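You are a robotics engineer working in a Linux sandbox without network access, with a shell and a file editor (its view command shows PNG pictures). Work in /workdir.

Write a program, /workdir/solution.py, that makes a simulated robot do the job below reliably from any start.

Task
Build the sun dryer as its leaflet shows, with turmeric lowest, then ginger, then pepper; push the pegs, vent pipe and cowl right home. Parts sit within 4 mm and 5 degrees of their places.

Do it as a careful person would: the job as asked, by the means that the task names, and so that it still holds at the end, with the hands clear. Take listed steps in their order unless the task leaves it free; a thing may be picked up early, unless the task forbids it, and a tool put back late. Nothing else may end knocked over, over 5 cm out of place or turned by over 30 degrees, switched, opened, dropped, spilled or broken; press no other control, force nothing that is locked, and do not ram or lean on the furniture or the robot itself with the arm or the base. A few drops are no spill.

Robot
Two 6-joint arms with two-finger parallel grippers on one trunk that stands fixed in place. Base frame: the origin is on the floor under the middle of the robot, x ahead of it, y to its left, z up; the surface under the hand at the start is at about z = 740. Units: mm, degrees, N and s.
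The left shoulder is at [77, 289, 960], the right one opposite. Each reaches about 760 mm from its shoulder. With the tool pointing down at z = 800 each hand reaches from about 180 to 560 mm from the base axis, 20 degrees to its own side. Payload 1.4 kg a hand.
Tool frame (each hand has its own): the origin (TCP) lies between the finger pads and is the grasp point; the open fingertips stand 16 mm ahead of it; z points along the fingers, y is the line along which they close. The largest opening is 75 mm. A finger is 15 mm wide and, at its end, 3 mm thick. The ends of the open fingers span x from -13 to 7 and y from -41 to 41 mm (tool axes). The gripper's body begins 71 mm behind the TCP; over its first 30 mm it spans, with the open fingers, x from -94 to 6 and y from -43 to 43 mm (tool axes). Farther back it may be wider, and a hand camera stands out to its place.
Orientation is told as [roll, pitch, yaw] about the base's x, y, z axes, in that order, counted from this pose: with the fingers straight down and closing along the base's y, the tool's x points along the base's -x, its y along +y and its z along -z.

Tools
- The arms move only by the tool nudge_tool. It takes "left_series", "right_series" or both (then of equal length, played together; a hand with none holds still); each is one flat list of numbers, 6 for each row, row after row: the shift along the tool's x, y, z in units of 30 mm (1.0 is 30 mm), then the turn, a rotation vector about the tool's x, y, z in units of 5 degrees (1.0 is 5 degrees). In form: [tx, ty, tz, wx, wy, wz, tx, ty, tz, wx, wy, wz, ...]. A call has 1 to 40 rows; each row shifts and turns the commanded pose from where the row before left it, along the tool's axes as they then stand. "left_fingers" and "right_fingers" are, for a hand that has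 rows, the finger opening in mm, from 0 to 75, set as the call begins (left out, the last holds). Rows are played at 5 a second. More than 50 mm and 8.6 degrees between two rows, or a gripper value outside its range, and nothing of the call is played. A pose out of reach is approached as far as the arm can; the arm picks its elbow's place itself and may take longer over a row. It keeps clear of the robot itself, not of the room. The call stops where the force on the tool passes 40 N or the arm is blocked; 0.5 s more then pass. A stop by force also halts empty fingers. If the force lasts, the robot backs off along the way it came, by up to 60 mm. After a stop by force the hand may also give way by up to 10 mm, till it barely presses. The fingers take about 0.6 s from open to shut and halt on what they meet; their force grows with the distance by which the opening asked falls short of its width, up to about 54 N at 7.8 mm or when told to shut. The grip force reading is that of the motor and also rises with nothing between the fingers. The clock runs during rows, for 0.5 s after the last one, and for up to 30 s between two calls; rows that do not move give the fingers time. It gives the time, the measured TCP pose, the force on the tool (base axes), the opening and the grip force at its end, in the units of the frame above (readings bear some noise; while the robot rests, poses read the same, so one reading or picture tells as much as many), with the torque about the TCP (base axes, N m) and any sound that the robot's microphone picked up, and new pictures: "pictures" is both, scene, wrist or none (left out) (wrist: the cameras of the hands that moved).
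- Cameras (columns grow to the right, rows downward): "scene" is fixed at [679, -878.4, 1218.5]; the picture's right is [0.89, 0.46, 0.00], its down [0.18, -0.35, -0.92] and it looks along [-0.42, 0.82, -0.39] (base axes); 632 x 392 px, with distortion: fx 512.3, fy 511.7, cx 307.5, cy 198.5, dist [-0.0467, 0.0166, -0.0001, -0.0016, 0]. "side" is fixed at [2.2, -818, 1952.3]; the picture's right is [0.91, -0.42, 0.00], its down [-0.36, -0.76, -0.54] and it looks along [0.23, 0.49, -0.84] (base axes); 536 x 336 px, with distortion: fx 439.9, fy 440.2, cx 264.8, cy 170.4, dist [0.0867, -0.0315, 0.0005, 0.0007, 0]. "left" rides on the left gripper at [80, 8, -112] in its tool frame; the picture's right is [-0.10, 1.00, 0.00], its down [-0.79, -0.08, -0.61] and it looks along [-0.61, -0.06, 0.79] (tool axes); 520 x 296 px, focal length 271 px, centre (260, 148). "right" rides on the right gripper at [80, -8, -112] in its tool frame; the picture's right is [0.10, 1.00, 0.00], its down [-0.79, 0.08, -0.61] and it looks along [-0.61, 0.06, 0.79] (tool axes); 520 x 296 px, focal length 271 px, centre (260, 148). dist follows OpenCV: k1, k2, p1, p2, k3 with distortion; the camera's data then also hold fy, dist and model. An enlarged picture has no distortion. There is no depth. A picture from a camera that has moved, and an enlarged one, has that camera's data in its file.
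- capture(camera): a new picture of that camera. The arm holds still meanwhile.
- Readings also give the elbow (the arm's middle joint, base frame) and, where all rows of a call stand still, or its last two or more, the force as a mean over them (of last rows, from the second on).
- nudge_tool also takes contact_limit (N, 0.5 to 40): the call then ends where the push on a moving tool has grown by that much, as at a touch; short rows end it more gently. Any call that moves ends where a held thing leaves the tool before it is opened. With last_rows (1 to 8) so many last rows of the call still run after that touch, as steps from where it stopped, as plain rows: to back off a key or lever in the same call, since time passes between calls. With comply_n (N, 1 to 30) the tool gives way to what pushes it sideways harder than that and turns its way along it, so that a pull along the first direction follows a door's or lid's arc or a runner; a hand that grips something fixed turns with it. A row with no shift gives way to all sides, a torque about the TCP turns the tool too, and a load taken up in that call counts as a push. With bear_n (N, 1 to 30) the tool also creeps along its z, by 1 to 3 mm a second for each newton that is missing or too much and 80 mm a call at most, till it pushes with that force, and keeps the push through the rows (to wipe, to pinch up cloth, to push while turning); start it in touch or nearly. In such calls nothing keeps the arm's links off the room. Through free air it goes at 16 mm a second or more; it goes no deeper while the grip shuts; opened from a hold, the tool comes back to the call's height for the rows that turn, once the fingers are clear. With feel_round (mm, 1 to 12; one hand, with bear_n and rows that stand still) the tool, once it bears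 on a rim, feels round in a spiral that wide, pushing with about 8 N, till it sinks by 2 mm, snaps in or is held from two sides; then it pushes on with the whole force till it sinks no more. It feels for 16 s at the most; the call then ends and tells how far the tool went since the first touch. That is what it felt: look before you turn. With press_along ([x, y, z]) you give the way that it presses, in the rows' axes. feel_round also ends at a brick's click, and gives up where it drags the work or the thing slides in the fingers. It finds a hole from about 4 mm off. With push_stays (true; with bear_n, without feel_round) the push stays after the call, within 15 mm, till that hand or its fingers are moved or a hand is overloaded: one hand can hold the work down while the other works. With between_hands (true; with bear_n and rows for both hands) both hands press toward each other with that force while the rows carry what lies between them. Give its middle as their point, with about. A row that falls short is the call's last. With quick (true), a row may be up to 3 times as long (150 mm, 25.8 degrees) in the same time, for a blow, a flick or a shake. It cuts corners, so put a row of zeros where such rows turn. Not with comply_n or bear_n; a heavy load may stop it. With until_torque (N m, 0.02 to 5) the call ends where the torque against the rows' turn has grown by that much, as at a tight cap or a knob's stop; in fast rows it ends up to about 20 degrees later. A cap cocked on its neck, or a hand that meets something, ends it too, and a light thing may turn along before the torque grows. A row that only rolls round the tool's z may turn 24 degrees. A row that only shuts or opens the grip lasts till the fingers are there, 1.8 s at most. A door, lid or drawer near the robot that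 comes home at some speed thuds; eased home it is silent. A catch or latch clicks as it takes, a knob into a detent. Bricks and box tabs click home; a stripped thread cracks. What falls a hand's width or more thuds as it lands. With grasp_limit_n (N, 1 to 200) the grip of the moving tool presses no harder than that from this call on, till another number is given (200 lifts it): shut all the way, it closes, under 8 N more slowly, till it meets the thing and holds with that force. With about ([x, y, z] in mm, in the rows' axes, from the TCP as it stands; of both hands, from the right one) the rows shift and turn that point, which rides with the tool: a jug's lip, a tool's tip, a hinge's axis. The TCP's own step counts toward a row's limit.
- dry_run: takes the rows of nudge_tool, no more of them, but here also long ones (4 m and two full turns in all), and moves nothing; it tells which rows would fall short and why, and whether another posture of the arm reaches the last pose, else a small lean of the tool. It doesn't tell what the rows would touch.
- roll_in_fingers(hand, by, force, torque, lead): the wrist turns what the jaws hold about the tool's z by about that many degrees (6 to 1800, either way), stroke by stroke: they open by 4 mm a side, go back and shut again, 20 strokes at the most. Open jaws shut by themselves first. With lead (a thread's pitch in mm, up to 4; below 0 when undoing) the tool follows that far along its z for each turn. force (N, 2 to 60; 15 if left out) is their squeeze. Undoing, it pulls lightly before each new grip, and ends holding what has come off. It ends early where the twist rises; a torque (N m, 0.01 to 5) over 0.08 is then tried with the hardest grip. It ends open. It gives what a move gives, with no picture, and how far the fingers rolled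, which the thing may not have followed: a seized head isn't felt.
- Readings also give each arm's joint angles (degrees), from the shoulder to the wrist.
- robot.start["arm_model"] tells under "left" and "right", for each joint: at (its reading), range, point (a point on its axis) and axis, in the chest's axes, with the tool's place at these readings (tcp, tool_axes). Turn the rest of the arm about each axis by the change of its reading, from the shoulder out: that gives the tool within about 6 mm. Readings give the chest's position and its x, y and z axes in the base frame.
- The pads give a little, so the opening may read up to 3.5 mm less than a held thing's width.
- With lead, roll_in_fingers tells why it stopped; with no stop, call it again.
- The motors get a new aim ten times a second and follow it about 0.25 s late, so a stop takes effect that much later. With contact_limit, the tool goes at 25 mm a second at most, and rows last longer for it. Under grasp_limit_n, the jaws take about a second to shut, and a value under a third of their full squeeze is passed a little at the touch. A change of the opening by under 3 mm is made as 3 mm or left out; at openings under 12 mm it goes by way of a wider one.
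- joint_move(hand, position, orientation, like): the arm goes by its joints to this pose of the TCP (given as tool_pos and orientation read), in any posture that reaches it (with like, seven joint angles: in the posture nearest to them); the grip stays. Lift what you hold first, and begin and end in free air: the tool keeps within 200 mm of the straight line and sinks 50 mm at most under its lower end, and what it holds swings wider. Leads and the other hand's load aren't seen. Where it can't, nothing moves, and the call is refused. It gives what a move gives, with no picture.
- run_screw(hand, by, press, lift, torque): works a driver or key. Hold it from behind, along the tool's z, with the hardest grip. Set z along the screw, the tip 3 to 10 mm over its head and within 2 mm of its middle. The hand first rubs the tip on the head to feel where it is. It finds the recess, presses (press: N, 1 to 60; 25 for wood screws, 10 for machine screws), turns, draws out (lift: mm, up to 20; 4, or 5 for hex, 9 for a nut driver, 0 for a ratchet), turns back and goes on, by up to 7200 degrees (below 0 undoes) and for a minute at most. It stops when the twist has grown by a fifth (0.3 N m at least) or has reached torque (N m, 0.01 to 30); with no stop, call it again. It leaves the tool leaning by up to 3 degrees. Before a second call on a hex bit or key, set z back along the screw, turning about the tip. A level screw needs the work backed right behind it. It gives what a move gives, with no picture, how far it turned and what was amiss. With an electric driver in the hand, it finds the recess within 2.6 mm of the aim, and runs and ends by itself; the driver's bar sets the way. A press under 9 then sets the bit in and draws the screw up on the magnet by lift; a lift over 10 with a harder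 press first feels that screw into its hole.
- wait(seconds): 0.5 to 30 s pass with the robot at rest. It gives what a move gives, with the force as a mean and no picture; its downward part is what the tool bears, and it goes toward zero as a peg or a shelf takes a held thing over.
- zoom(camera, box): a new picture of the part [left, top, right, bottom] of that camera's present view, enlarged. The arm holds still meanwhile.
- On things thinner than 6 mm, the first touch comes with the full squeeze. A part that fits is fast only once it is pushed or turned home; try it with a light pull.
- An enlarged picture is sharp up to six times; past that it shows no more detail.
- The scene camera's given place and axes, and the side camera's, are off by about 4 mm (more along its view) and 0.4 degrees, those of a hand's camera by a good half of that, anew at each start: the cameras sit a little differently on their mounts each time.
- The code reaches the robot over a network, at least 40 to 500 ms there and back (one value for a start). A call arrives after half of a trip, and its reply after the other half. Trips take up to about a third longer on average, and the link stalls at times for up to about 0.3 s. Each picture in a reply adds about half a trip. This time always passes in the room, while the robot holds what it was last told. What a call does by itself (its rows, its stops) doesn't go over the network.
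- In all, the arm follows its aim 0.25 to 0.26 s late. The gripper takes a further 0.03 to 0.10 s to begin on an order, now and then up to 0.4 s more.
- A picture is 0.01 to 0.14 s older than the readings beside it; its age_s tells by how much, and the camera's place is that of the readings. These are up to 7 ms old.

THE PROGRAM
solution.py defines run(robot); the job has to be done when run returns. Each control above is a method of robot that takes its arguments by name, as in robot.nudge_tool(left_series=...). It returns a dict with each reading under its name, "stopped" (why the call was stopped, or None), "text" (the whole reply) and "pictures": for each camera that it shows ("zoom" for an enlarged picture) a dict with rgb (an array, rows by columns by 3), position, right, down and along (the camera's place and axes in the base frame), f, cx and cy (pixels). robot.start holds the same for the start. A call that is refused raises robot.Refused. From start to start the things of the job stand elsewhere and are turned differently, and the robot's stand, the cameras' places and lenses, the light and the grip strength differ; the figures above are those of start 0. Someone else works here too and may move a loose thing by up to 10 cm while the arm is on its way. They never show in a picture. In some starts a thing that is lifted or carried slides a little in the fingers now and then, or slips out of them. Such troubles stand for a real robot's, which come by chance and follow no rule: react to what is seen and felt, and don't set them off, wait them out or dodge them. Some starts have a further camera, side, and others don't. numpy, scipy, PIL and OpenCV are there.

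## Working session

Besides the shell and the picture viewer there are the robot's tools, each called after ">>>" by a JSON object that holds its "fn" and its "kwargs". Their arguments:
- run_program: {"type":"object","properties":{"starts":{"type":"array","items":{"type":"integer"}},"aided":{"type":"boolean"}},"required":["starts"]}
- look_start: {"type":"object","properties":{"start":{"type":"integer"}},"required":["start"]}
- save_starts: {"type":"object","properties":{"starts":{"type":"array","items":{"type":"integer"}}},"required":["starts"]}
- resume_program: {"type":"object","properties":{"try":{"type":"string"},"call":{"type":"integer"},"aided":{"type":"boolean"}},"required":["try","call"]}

Start 0 reads:
time_s: 0.0
left_tool_pos: [314.0, 117.0, 985.8]
left_orientation: [0.2, -0.2, -0.3]
left_ft_force: [-0.5, -0.3, -0.8]
left_ft_torque: [0.01, 0.01, 0.0]
left_finger_gap: 74.9
left_finger_force: 0.1
left_joint angles: [31.7, 17.1, 0.0, 83.5, 79.3, 90.3, 31.5]
left_elbow: [143.0, 249.0, 1212.0]
right_tool_pos: [247.8, -479.2, 962.1]
right_orientation: [-0.3, 0.2, -0.3]
right_ft_force: [0.0, -1.2, 0.4]
right_ft_torque: [-0.01, 0.01, 0.0]
right_finger_gap: 74.9
right_finger_force: 0.0
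right_joint angles: [-37.5, 4.7, 0.0, 103.8, 71.5, 90.4, -37.2]
right_elbow: [93.1, -325.0, 1223.0]
chest position: [-0.1, -0.0, 959.8]
chest axes: [[1.0, -0.0004, 0.0], [0.0004, 1.0, 0.0], [0.0, 0.0, 1.0]]
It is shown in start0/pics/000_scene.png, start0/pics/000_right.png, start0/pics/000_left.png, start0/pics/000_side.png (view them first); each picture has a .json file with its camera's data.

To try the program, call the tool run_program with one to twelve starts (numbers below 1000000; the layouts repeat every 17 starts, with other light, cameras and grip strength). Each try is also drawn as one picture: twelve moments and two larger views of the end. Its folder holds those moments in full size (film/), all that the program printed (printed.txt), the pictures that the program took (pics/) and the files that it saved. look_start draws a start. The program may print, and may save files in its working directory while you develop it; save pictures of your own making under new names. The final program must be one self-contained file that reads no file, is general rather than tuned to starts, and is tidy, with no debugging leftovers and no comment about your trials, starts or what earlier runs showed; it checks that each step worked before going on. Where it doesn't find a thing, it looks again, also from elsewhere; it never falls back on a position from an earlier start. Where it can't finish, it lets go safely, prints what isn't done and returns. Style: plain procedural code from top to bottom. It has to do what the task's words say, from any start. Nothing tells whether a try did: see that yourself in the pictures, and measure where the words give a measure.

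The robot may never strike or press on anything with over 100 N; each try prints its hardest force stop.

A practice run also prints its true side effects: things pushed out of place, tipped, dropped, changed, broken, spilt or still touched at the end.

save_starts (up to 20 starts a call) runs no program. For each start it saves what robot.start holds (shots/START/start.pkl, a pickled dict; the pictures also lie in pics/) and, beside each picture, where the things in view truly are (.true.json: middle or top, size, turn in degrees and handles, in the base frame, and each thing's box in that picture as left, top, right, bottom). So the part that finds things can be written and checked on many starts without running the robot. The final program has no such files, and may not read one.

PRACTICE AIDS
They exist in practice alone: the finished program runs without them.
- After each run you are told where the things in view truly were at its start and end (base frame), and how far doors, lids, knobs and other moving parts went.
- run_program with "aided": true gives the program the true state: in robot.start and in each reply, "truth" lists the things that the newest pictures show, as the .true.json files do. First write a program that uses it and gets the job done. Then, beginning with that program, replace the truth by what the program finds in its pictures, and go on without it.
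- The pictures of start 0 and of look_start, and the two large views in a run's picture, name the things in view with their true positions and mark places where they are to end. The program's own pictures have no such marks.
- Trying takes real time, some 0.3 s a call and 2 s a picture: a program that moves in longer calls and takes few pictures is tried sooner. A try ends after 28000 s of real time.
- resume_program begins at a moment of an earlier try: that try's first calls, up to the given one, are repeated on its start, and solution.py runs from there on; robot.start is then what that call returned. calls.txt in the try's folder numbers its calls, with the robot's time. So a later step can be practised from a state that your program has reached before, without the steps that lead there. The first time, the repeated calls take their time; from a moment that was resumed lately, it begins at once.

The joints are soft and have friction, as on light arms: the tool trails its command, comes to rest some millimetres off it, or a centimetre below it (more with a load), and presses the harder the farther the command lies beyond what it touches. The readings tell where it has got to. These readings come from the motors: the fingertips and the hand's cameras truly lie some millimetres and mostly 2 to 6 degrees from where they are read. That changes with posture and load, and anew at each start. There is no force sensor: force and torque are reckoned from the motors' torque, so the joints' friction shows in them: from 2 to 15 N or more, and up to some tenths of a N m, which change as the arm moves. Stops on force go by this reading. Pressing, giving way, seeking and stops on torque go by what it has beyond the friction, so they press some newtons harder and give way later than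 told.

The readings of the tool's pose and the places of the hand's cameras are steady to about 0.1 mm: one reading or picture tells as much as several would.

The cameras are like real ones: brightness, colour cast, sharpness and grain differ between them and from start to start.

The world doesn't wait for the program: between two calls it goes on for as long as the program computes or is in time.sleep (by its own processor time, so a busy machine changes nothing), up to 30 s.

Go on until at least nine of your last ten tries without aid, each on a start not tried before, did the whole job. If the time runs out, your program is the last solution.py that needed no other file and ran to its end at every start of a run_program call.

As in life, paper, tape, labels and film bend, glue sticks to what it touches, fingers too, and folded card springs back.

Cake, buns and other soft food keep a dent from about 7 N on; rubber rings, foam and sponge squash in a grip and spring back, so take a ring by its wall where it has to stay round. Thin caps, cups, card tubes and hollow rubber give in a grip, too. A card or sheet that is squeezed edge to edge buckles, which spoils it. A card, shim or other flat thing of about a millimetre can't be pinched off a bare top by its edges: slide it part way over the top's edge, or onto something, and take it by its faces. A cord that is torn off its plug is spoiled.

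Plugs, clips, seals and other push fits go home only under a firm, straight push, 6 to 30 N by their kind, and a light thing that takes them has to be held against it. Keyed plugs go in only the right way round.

```bash
cd /workdir; ls -laR . | head -100; nproc; free -g; python3 -V
```

```text
.:
total 16
drwxr-xr-x  4 agent agent 4096 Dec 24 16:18 .
drwxr-xr-x 22 root  root  4096 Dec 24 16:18 ..
drwxr-xr-x  2 agent agent 4096 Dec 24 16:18 pics
drwxr-xr-x  3 agent agent 4096 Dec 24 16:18 start0

./pics:
total 8
drwxr-xr-x 2 agent agent 4096 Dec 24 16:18 .
drwxr-xr-x 4 agent agent 4096 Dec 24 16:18 ..

./start0:
total 12
drwxr-xr-x 3 agent agent 4096 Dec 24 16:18 .
drwxr-xr-x 4 agent agent 4096 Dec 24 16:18 ..
drwxr-xr-x 2 agent agent 4096 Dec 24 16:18 pics

./start0/pics:
total 1164
drwxr-xr-x 2 agent agent   4096 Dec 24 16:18 .
drwxr-xr-x 3 agent agent   4096 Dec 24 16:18 ..
-rw-r--r-- 1 agent agent    195 Jan  1  1970 000_left.json
-rw-r--r-- 1 agent agent 210231 Jan  1  1970 000_left.png
-rw-r--r-- 1 agent agent    198 Jan  1  1970 000_right.json
-rw-r--r-- 1 agent agent 231076 Jan  1  1970 000_right.png
-rw-r--r-- 1 agent agent    275 Jan  1  1970 000_scene.json
-rw-r--r-- 1 agent agent 432291 Jan  1  1970 000_scene.png
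-rw-r--r-- 1 agent agent    273 Jan  1  1970 000_side.json
-rw-r--r-- 1 agent agent 284537 Jan  1  1970 000_side.png
2
               total        used        free      shared  buff/cache   available
Mem:               3           0           3           0           0           3
Swap:              0           0           0
Python 3.13.15
```

View /workdir/start0/pics/000_scene.png

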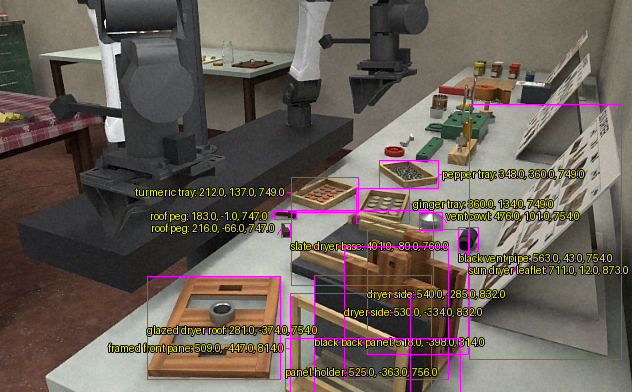

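View /workdir/start0/pics/000_right.png

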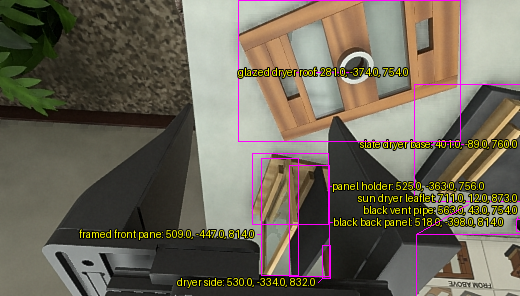

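View /workdir/start0/pics/000_left.png

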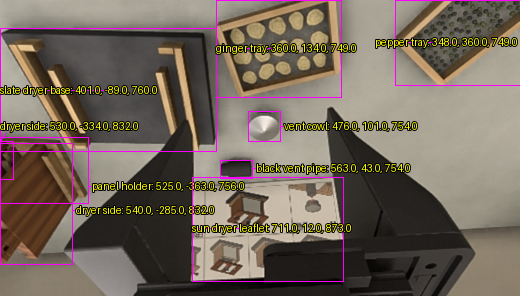

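View /workdir/start0/pics/000_side.png

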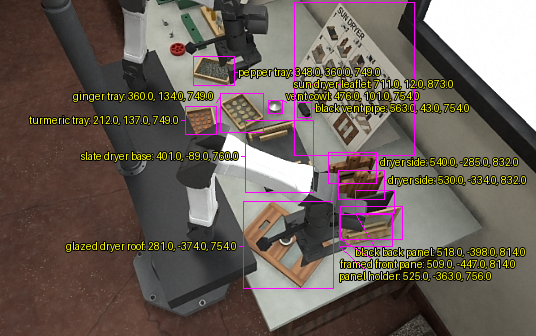

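>>> {"fn": "save_starts", "kwargs": {"starts": [0,1,2,3,4,5,6,7,8,9,10,11,12,13,14,15,16]}}

```text
shots/0: start.pkl, pics/000_scene.true.json, pics/000_right.true.json, pics/000_left.true.json, pics/000_side.true.json
shots/1: start.pkl, pics/000_scene.true.json, pics/000_right.true.json, pics/000_left.true.json, pics/000_side.true.json
shots/2: start.pkl, pics/000_scene.true.json, pics/000_right.true.json, pics/000_left.true.json, pics/000_side.true.json
shots/3: start.pkl, pics/000_scene.true.json, pics/000_right.true.json, pics/000_left.true.json, pics/000_side.true.json
shots/4: start.pkl, pics/000_scene.true.json, pics/000_right.true.json, pics/000_left.true.json, pics/000_side.true.json
shots/5: start.pkl, pics/000_scene.true.json, pics/000_right.true.json, pics/000_left.true.json, pics/000_side.true.json
shots/6: start.pkl, pics/000_scene.true.json, pics/000_right.true.json, pics/000_left.true.json, pics/000_side.true.json
shots/7: start.pkl, pics/000_scene.true.json, pics/000_right.true.json, pics/000_left.true.json, pics/000_side.true.json
shots/8: start.pkl, pics/000_scene.true.json, pics/000_right.true.json, pics/000_left.true.json, pics/000_side.true.json
shots/9: start.pkl, pics/000_scene.true.json, pics/000_right.true.json, pics/000_left.true.json, pics/000_side.true.json
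shots/10: start.pkl, pics/000_scene.true.json, pics/000_right.true.json, pics/000_left.true.json, pics/000_side.true.json
shots/11: start.pkl, pics/000_scene.true.json, pics/000_right.true.json, pics/000_left.true.json, pics/000_side.true.json
shots/12: start.pkl, pics/000_scene.true.json, pics/000_right.true.json, pics/000_left.true.json, pics/000_side.true.json
shots/13: start.pkl, pics/000_scene.true.json, pics/000_right.true.json, pics/000_left.true.json, pics/000_side.true.json
shots/14: start.pkl, pics/000_scene.true.json, pics/000_right.true.json, pics/000_left.true.json, pics/000_side.true.json
shots/15: start.pkl, pics/000_scene.true.json, pics/000_right.true.json, pics/000_left.true.json, pics/000_side.true.json
shots/16: start.pkl, pics/000_scene.true.json, pics/000_right.true.json, pics/000_left.true.json, pics/000_side.true.json
```

```bash
cd /workdir; cat start0/pics/*.json; pip list 2>/dev/null; which gcc g++ cc
```

```text
{"position": [234.0, 124.1, 1097.0], "right": [0.1014, 0.9949, 0.0034], "down": [0.7841, -0.082, 0.6152], "along": [0.6122, -0.0596, -0.7884], "f": 271.1, "cx": 260.0, "cy": 148.0, "age_s": 0.05}{"position": [169.2, -486.5, 1074.6], "right": [-0.0922, 0.9957, -0.0062], "down": [0.7894, 0.0769, 0.6089], "along": [0.6069, 0.0513, -0.7932], "f": 271.1, "cx": 260.0, "cy": 148.0, "age_s": 0.029}{"position": [679.0, -878.4, 1218.5], "right": [0.8892, 0.4575, 0.0], "down": [0.1798, -0.3495, -0.9195], "along": [-0.4207, 0.8176, -0.393], "f": 512.3, "cx": 307.5, "cy": 198.5, "fy": 511.7, "dist": [-0.0467, 0.0166, -0.0001, -0.0016, 0], "model": "radial", "age_s": 0.081}{"position": [2.2, -818.0, 1952.3], "right": [0.9064, -0.4224, 0.0], "down": [-0.3555, -0.7628, -0.5401], "along": [0.2281, 0.4895, -0.8416], "f": 439.9, "cx": 264.8, "cy": 170.4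, "fy": 440.2, "dist": [0.0867, -0.0315, 0.0005, 0.0007, 0], "model": "radial", "age_s": 0.087}which: no gcc in (/usr/local/sbin:/usr/local/bin:/usr/sbin:/usr/bin:/sbin:/bin)
which: no g++ in (/usr/local/sbin:/usr/local/bin:/usr/sbin:/usr/bin:/sbin:/bin)
which: no cc in (/usr/local/sbin:/usr/local/bin:/usr/sbin:/usr/bin:/sbin:/bin)
```

```bash
cd /workdir; ls -R shots/0; cat shots/0/pics/000_scene.true.json; echo; python3 -c "
import pickle
d=pickle.load(open('shots/0/start.pkl','rb'))
for k,v in d.items():
    if k=='pictures':
        for c,p in v.items():
            print(c,{kk:(vv if kk!='rgb' else vv.shape) for kk,vv in p.items()})
    else: print(k,repr(v))
import numpy, scipy, cv2, PIL
print(numpy.__version__, scipy.__version__, cv2.__version__, PIL.__version__)
"; python3 -c "help('modules')" 2>/dev/null | head -120
```

```text
shots/0:
pics
start.pkl

shots/0/pics:
000_left.json
000_left.png
000_left.true.json
000_right.json
000_right.png
000_right.true.json
000_scene.json
000_scene.png
000_scene.true.json
000_side.json
000_side.png
000_side.true.json
{"time_s": 0.0, "things": [{"name": "slate dryer base", "centre": [401.0, -89.0, 760.0], "size": [240.0, 170.0, 40.0], "yaw": -98.0, "tilt": 0, "foot_top_z": [740.0, 780.0], "box": [291, 210, 433, 285]}, {"name": "dryer side", "centre": [540.0, -285.0, 832.0], "size": [26.0, 140.0, 160.0], "yaw": -101.0, "tilt": 0, "foot_top_z": [752.0, 912.0], "box": [367, 229, 468, 354]}, {"name": "dryer side", "centre": [530.0, -334.0, 832.0], "size": [26.0, 140.0, 160.0], "yaw": 79.0, "tilt": 0, "foot_top_z": [752.0, 912.0], "box": [344, 246, 448, 379]}, {"name": "black back panel", "centre": [518.0, -398.0, 814.0], "size": [156.0, 6.0, 124.0], "yaw": -11.0, "tilt": 0, "foot_top_z": [752.0, 876.0], "box": [314, 275, 431, 404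]}, {"name": "turmeric tray", "centre": [212.0, 137.0, 749.0], "size": [141.0, 98.0, 18.0], "yaw": -102.0, "tilt": 0, "foot_top_z": [740.0, 758.0], "box": [291, 177, 358, 212]}, {"name": "ginger tray", "centre": [360.0, 134.0, 749.0], "size": [141.0, 98.0, 18.0], "yaw": -81.0, "tilt": 0, "foot_top_z": [740.0, 758.0], "box": [356, 188, 409, 223]}, {"name": "pepper tray", "centre": [348.0, 360.0, 749.0], "size": [141.0, 98.0, 18.0], "yaw": -43.0, "tilt": 0, "foot_top_z": [740.0, 758.0], "box": [379, 160, 438, 188]}, {"name": "framed front pane", "centre": [509.0, -447.0, 814.0], "size": [156.0, 6.0, 124.0], "yaw": -11.0, "tilt": 0, "foot_top_z": [752.0, 876.0], "box": [290, 293, 410, 404]}, {"name": "glazed dryer roof", "centre": [281.0, -374.0, 754.0], "size": [230.0, 160.0, 28.0], "yaw": -64.0, "tilt": 0, "foot_top_z": [740.0, 768.0], "box": [147, 276, 280, 379]}, {"name": "roof peg", "centre": [216.0, -66.0, 747.0], "size": [47.0, 14.0, 14.0], "yaw": 131.0, "tilt": 0, "foot_top_z": [740.0, 754.0], "box": [281, 223, 290, 237]}, {"name": "roof peg", "centre": [183.0, -1.0, 747.0], "size": [47.0, 14.0, 14.0], "yaw": -157.0, "tilt": 0, "foot_top_z": [740.0, 754.0], "box": [274, 210, 296, 219]}, {"name": "black vent pipe", "centre": [563.0, 43.0, 754.0], "size": [29.0, 29.0, 54.0], "yaw": -92.0, "tilt": 90, "foot_top_z": [740.0, 769.0], "box": [458, 227, 478, 251]}, {"name": "vent cowl", "centre": [476.0, 101.0, 754.0], "size": [48.0, 48.0, 29.0], "yaw": -147.0, "tilt": 0, "foot_top_z": [740.0, 769.0], "box": [419, 212, 442, 230]}, {"name": "panel holder", "centre": [525.0, -363.0, 756.0], "size": [220.0, 140.0, 32.0], "yaw": -101.0, "tilt": 0, "foot_top_z": [740.0, 772.0], "box": [285, 338, 460, 404]}, {"name": "sun dryer leaflet", "centre": [711.0, 12.0, 873.0], "size": [420.0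, 193.0, 265.0], "yaw": -90.0, "tilt": 0, "foot_top_z": [740.0, 1005.0], "box": [469, 104, 621, 359]}]}
stopped None
text 'time_s: 0.0\nleft_tool_pos: [314.0, 117.0, 985.8]\nleft_orientation: [0.2, -0.2, -0.3]\nleft_ft_force: [-0.5, -0.3, -0.8]\nleft_ft_torque: [0.01, 0.01, 0.0]\nleft_finger_gap: 74.9\nleft_finger_force: 0.1\nleft_joint angles: [31.7, 17.1, 0.0, 83.5, 79.3, 90.3, 31.5]\nleft_elbow: [143.0, 249.0, 1212.0]\nright_tool_pos: [247.8, -479.2, 962.1]\nright_orientation: [-0.3, 0.2, -0.3]\nright_ft_force: [0.0, -1.2, 0.4]\nright_ft_torque: [-0.01, 0.01, 0.0]\nright_finger_gap: 74.9\nright_finger_force: 0.0\nright_joint angles: [-37.5, 4.7, 0.0, 103.8, 71.5, 90.4, -37.2]\nright_elbow: [93.1, -325.0, 1223.0]\nchest position: [-0.1, -0.0, 959.8]\nchest axes: [[1.0, -0.0004, 0.0], [0.0004, 1.0, 0.0], [0.0, 0.0, 1.0]]'
time_s 0.0
left_tool_pos [314.0, 117.0, 985.8]
left_orientation [0.2, -0.2, -0.3]
left_ft_force [-0.5, -0.3, -0.8]
left_ft_torque [0.01, 0.01, 0.0]
left_finger_gap 74.9
left_finger_force 0.1
left_joint angles [31.7, 17.1, 0.0, 83.5, 79.3, 90.3, 31.5]
left_elbow [143.0, 249.0, 1212.0]
right_tool_pos [247.8, -479.2, 962.1]
right_orientation [-0.3, 0.2, -0.3]
right_ft_force [0.0, -1.2, 0.4]
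right_ft_torque [-0.01, 0.01, 0.0]
right_finger_gap 74.9
right_finger_force 0.0
right_joint angles [-37.5, 4.7, 0.0, 103.8, 71.5, 90.4, -37.2]
right_elbow [93.1, -325.0, 1223.0]
chest position [-0.1, -0.0, 959.8]
chest axes [[1.0, -0.0004, 0.0], [0.0004, 1.0, 0.0], [0.0, 0.0, 1.0]]
scene {'position': array([ 679. , -878.4, 1218.5]), 'right': array([0.8892, 0.4575, 0.    ]), 'down': array([ 0.1798, -0.3495, -0.9195]), 'along': array([-0.4207,  0.8176, -0.393 ]), 'f': 512.3, 'cx': 307.5, 'cy': 198.5, 'fy': 511.7, 'dist': array([-0.0467,  0.0166, -0.0001, -0.0016,  0.    ]), 'model': 'radial', 'age_s': 0.081, 'rgb': (392, 632, 3)}
right {'position': array([ 169.2, -486.5, 1074.6]), 'right': array([-0.0922,  0.9957, -0.0062]), 'down': array([0.7894, 0.0769, 0.6089]), 'along': array([ 0.6069,  0.0513, -0.7932]), 'f': 271.1, 'cx': 260.0, 'cy': 148.0, 'age_s': 0.029, 'rgb': (296, 520, 3)}
left {'position': array([ 234. ,  124.1, 1097. ]), 'right': array([0.1014, 0.9949, 0.0034]), 'down': array([ 0.7841, -0.082 ,  0.6152]), 'along': array([ 0.6122, -0.0596, -0.7884]), 'f': 271.1, 'cx': 260.0, 'cy': 148.0, 'age_s': 0.05, 'rgb': (296, 520, 3)}
side {'position': array([   2.2, -818. , 1952.3]), 'right': array([ 0.9064, -0.4224,  0.    ]), 'down': array([-0.3555, -0.7628, -0.5401]), 'along': array([ 0.2281,  0.4895, -0.8416]), 'f': 439.9, 'cx': 264.8, 'cy': 170.4, 'fy': 440.2, 'dist': array([ 0.0867, -0.0315,  0.0005,  0.0007,  0.    ]), 'model': 'radial', 'age_s': 0.087, 'rgb': (336, 536, 3)}
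arm_model {'left': {'at': [31.72, 17.1, 0.0, 83.52, 79.31, 90.31, 31.49], 'range': [[-148.0, 173.0], [-88.0, 118.0], [0.0, 0.0], [2.0, 175.0], [-88.0, 88.0], [2.0, 178.0], [-118.0, 118.0]], 'point': [[60.0, 300.0, -40.9], [77.0, 289.5, 0.0], [77.0, 289.5, 0.0], [143.0, 248.6, 252.3], [357.3, 116.2, 266.2], [391.0, 95.4, 192.2], [357.5, 116.3, 156.9]], 'axis': [[0.0, 0.0, -1.0], [0.5258, 0.8506, 0.0], [0.0, 0.0, 0.0], [0.5258, 0.8506, 0.0], [0.5258, 0.8506, 0.0], [0.8506, -0.5258, 0.0012], [-0.0038, -0.004, 1.0]], 'slides': [False, False, False, False, False, False, False], 'tcp': [314.0, 117.0, 25.7], 'tool_axes': [[-1.0, 0.004, -0.0038], [0.004, 1.0, 0.004], [0.0038, 0.004, -1.0]]}, 'right': {'at': [-37.49, 4.72, 0.0, 103.76, 71.5, 90.38, -37.18], 'range': [[-148.0, 173.0], [-88.0, 118.0], [0.0, 0.0], [2.0, 175.0], [-88.0, 88.0], [2.0, 178.0], [-118.0, 118.0]], 'point': [[60.0, -300.0, -40.9], [75.9, -312.2, 0.0], [75.9, -312.2, 0.0], [93.1, -325.4, 263.1], [292.6, -478.4, 242.4], [323.9, -502.4, 168.4], [292.5, -478.6, 133.1]], 'axis': [[0.0, 0.0, 1.0], [0.6086, 0.7935, 0.0], [0.0, 0.0, 0.0], [0.6086, 0.7935, 0.0], [0.6086, 0.7935, 0.0], [-0.7935, 0.6086, -0.0003], [-0.0038, -0.0055, -1.0]], 'slides': [False, False, False, False, False, False, False], 'tcp': [248.0, -479.1, 2.2], 'tool_axes': [[-1.0, 0.0055, 0.0037], [0.0055, 1.0, -0.0055], [-0.0038, -0.0055, -1.0]]}}
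2.3.5 1.16.1 4.12.0 12.3.0

Please wait a moment while I gather a list of all available modules...

OpenGL              _stat               fcntl               readline
PIL                 _statistics         filecmp             reprlib
__future__          _string             fileinput           resource
__hello__           _strptime           fnmatch             rlcompleter
__phello__          _struct             fractions           robot_link
_abc                _suggestions        fsspec              runpy
_aix_support        _symtable           ftplib              sched
_android_support    _sysconfig          functools           scipy
_apple_support      _sysconfigdata__linux_x86_64-linux-gnu gc                  secrets
_ast                _testbuffer         genericpath         select
_asyncio            _testcapi           getopt              selectors
_bisect             _testclinic         getpass             shelve
_blake2             _testclinic_limited gettext             shlex
_bz2                _testexternalinspection glfw                shutil
_codecs             _testimportmultiple glob                signal
_codecs_cn          _testinternalcapi   graphlib            site
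_codecs_hk          _testlimitedcapi    grp                 smtplib
_codecs_iso2022     _testmultiphase     gzip                socket
_codecs_jp          _testsinglephase    hashlib             socketserver
_codecs_kr          _thread             heapq               sqlite3
_codecs_tw          _threading_local    hmac                sre_compile
_collections        _tokenize           html                sre_constants
_collections_abc    _tracemalloc        http                sre_parse
_colorize           _typing             idlelib             ssl
_compat_pickle      _uuid               imaplib             stat
_compression        _warnings           importlib           statistics
_contextvars        _weakref            importlib_resources string
_csv                _weakrefset         inspect             stringprep
_ctypes             _xxtestfuzz         io                  struct
_ctypes_test        _zoneinfo           ipaddress           subprocess
_curses             abc                 itertools           symtable
_curses_panel       absl                json                sys
_datetime           antigravity         keyword             sysconfig
_dbm                argparse            linecache           syslog
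_decimal            array               locale              tabnanny
_elementtree        ast                 logging             tarfile
_functools          asyncio             lzma                tempfile
_gdbm               atexit              mailbox             termios
_hashlib            base64              marshal             test
_heapq              bdb                 math                textwrap
_imp                binascii            mimetypes           this
_interpchannels     bisect              mmap                threading
_interpqueues       builtins            modulefinder        time
_interpreters       bz2                 mujoco              timeit
_io                 cProfile            multiprocessing     tkinter
_ios_support        calendar            netrc               token
_json               cmath               ntpath              tokenize
_locale             cmd                 nturl2path          tomllib
_lsprof             code                numbers             trace
_lzma               codecs              numpy               traceback
_markupbase         codeop              opcode              tracemalloc
_md5                collections         operator            tty
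_multibytecodec     colorsys            optparse            turtle
_multiprocessing    compileall          os                  turtledemo
_opcode             concurrent          pathlib             types
_opcode_metadata    configparser        pdb                 typing
_operator           contextlib          pickle              typing_extensions
_osx_support        contextvars         pickletools         unicodedata
_pickle             copy                pkgutil             unittest
_posixshmem         copyreg             platform            urllib
_posixsubprocess    csv                 plistlib            uuid
_py_abc             ctypes              poplib              venv
_pydatetime         curses              posix               warnings
_pydecimal          cv2                 posixpath           wave
_pyio               dataclasses         pprint              weakref
_pylong             datetime            profile             webbrowser
_pyrepl             dbm                 pstats              wsgiref
_queue              decimal             pty                 xml
_random             difflib             pwd                 xmlrpc
_sha1               dis                 py_compile          xxlimited
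_sha2               doctest             pyclbr              xxlimited_35
_sha3               email               pydoc               xxsubtype
_signal             encodings           pydoc_data          zipapp
_sitebuiltins       ensurepip           pyexpat             zipfile
_socket             enum                queue               zipimport
_sqlite3            errno               quopri              zipp
_sre                etils               random              zlib
_ssl                faulthandler        re                  zoneinfo

Enter any module name to get more help.  Or, type "modules spam" to search
for modules whose name or summary contain the string "spam".
```

>>> {"fn": "look_start", "kwargs": {"start": 1}}

```text
time_s: 0.0
left_tool_pos: [291.6, 165.2, 994.5]
left_orientation: [0.1, -0.4, -0.3]
left_ft_force: [-0.4, 0.4, -0.2]
left_ft_torque: [0.02, -0.02, 0.0]
left_finger_gap: 75.1
left_finger_force: 0.0
left_joint angles: [26.2, 7.4, 0.0, 93.4, 79.0, 90.3, 25.9]
left_elbow: [108.0, 276.1, 1221.9]
right_tool_pos: [267.4, -452.5, 966.4]
right_orientation: [-0.3, 0.2, -0.3]
right_ft_force: [0.4, -0.2, 0.7]
right_ft_torque: [0.02, -0.02, 0.0]
right_finger_gap: 75.1
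right_finger_force: 0.0
right_joint angles: [-31.0, 4.9, 0.0, 102.6, 72.5, 90.4, -30.8]
right_elbow: [95.8, -321.9, 1222.9]
chest position: [0.1, -0.2, 960.0]
chest axes: [[1.0, -0.0004, 0.0], [0.0004, 1.0, 0.0], [0.0, 0.0, 1.0]]
pictures: runs/002_start1/pics/000_scene.png, runs/002_start1/pics/000_right.png, runs/002_start1/pics/000_left.png, runs/002_start1/pics/000_side.png
```

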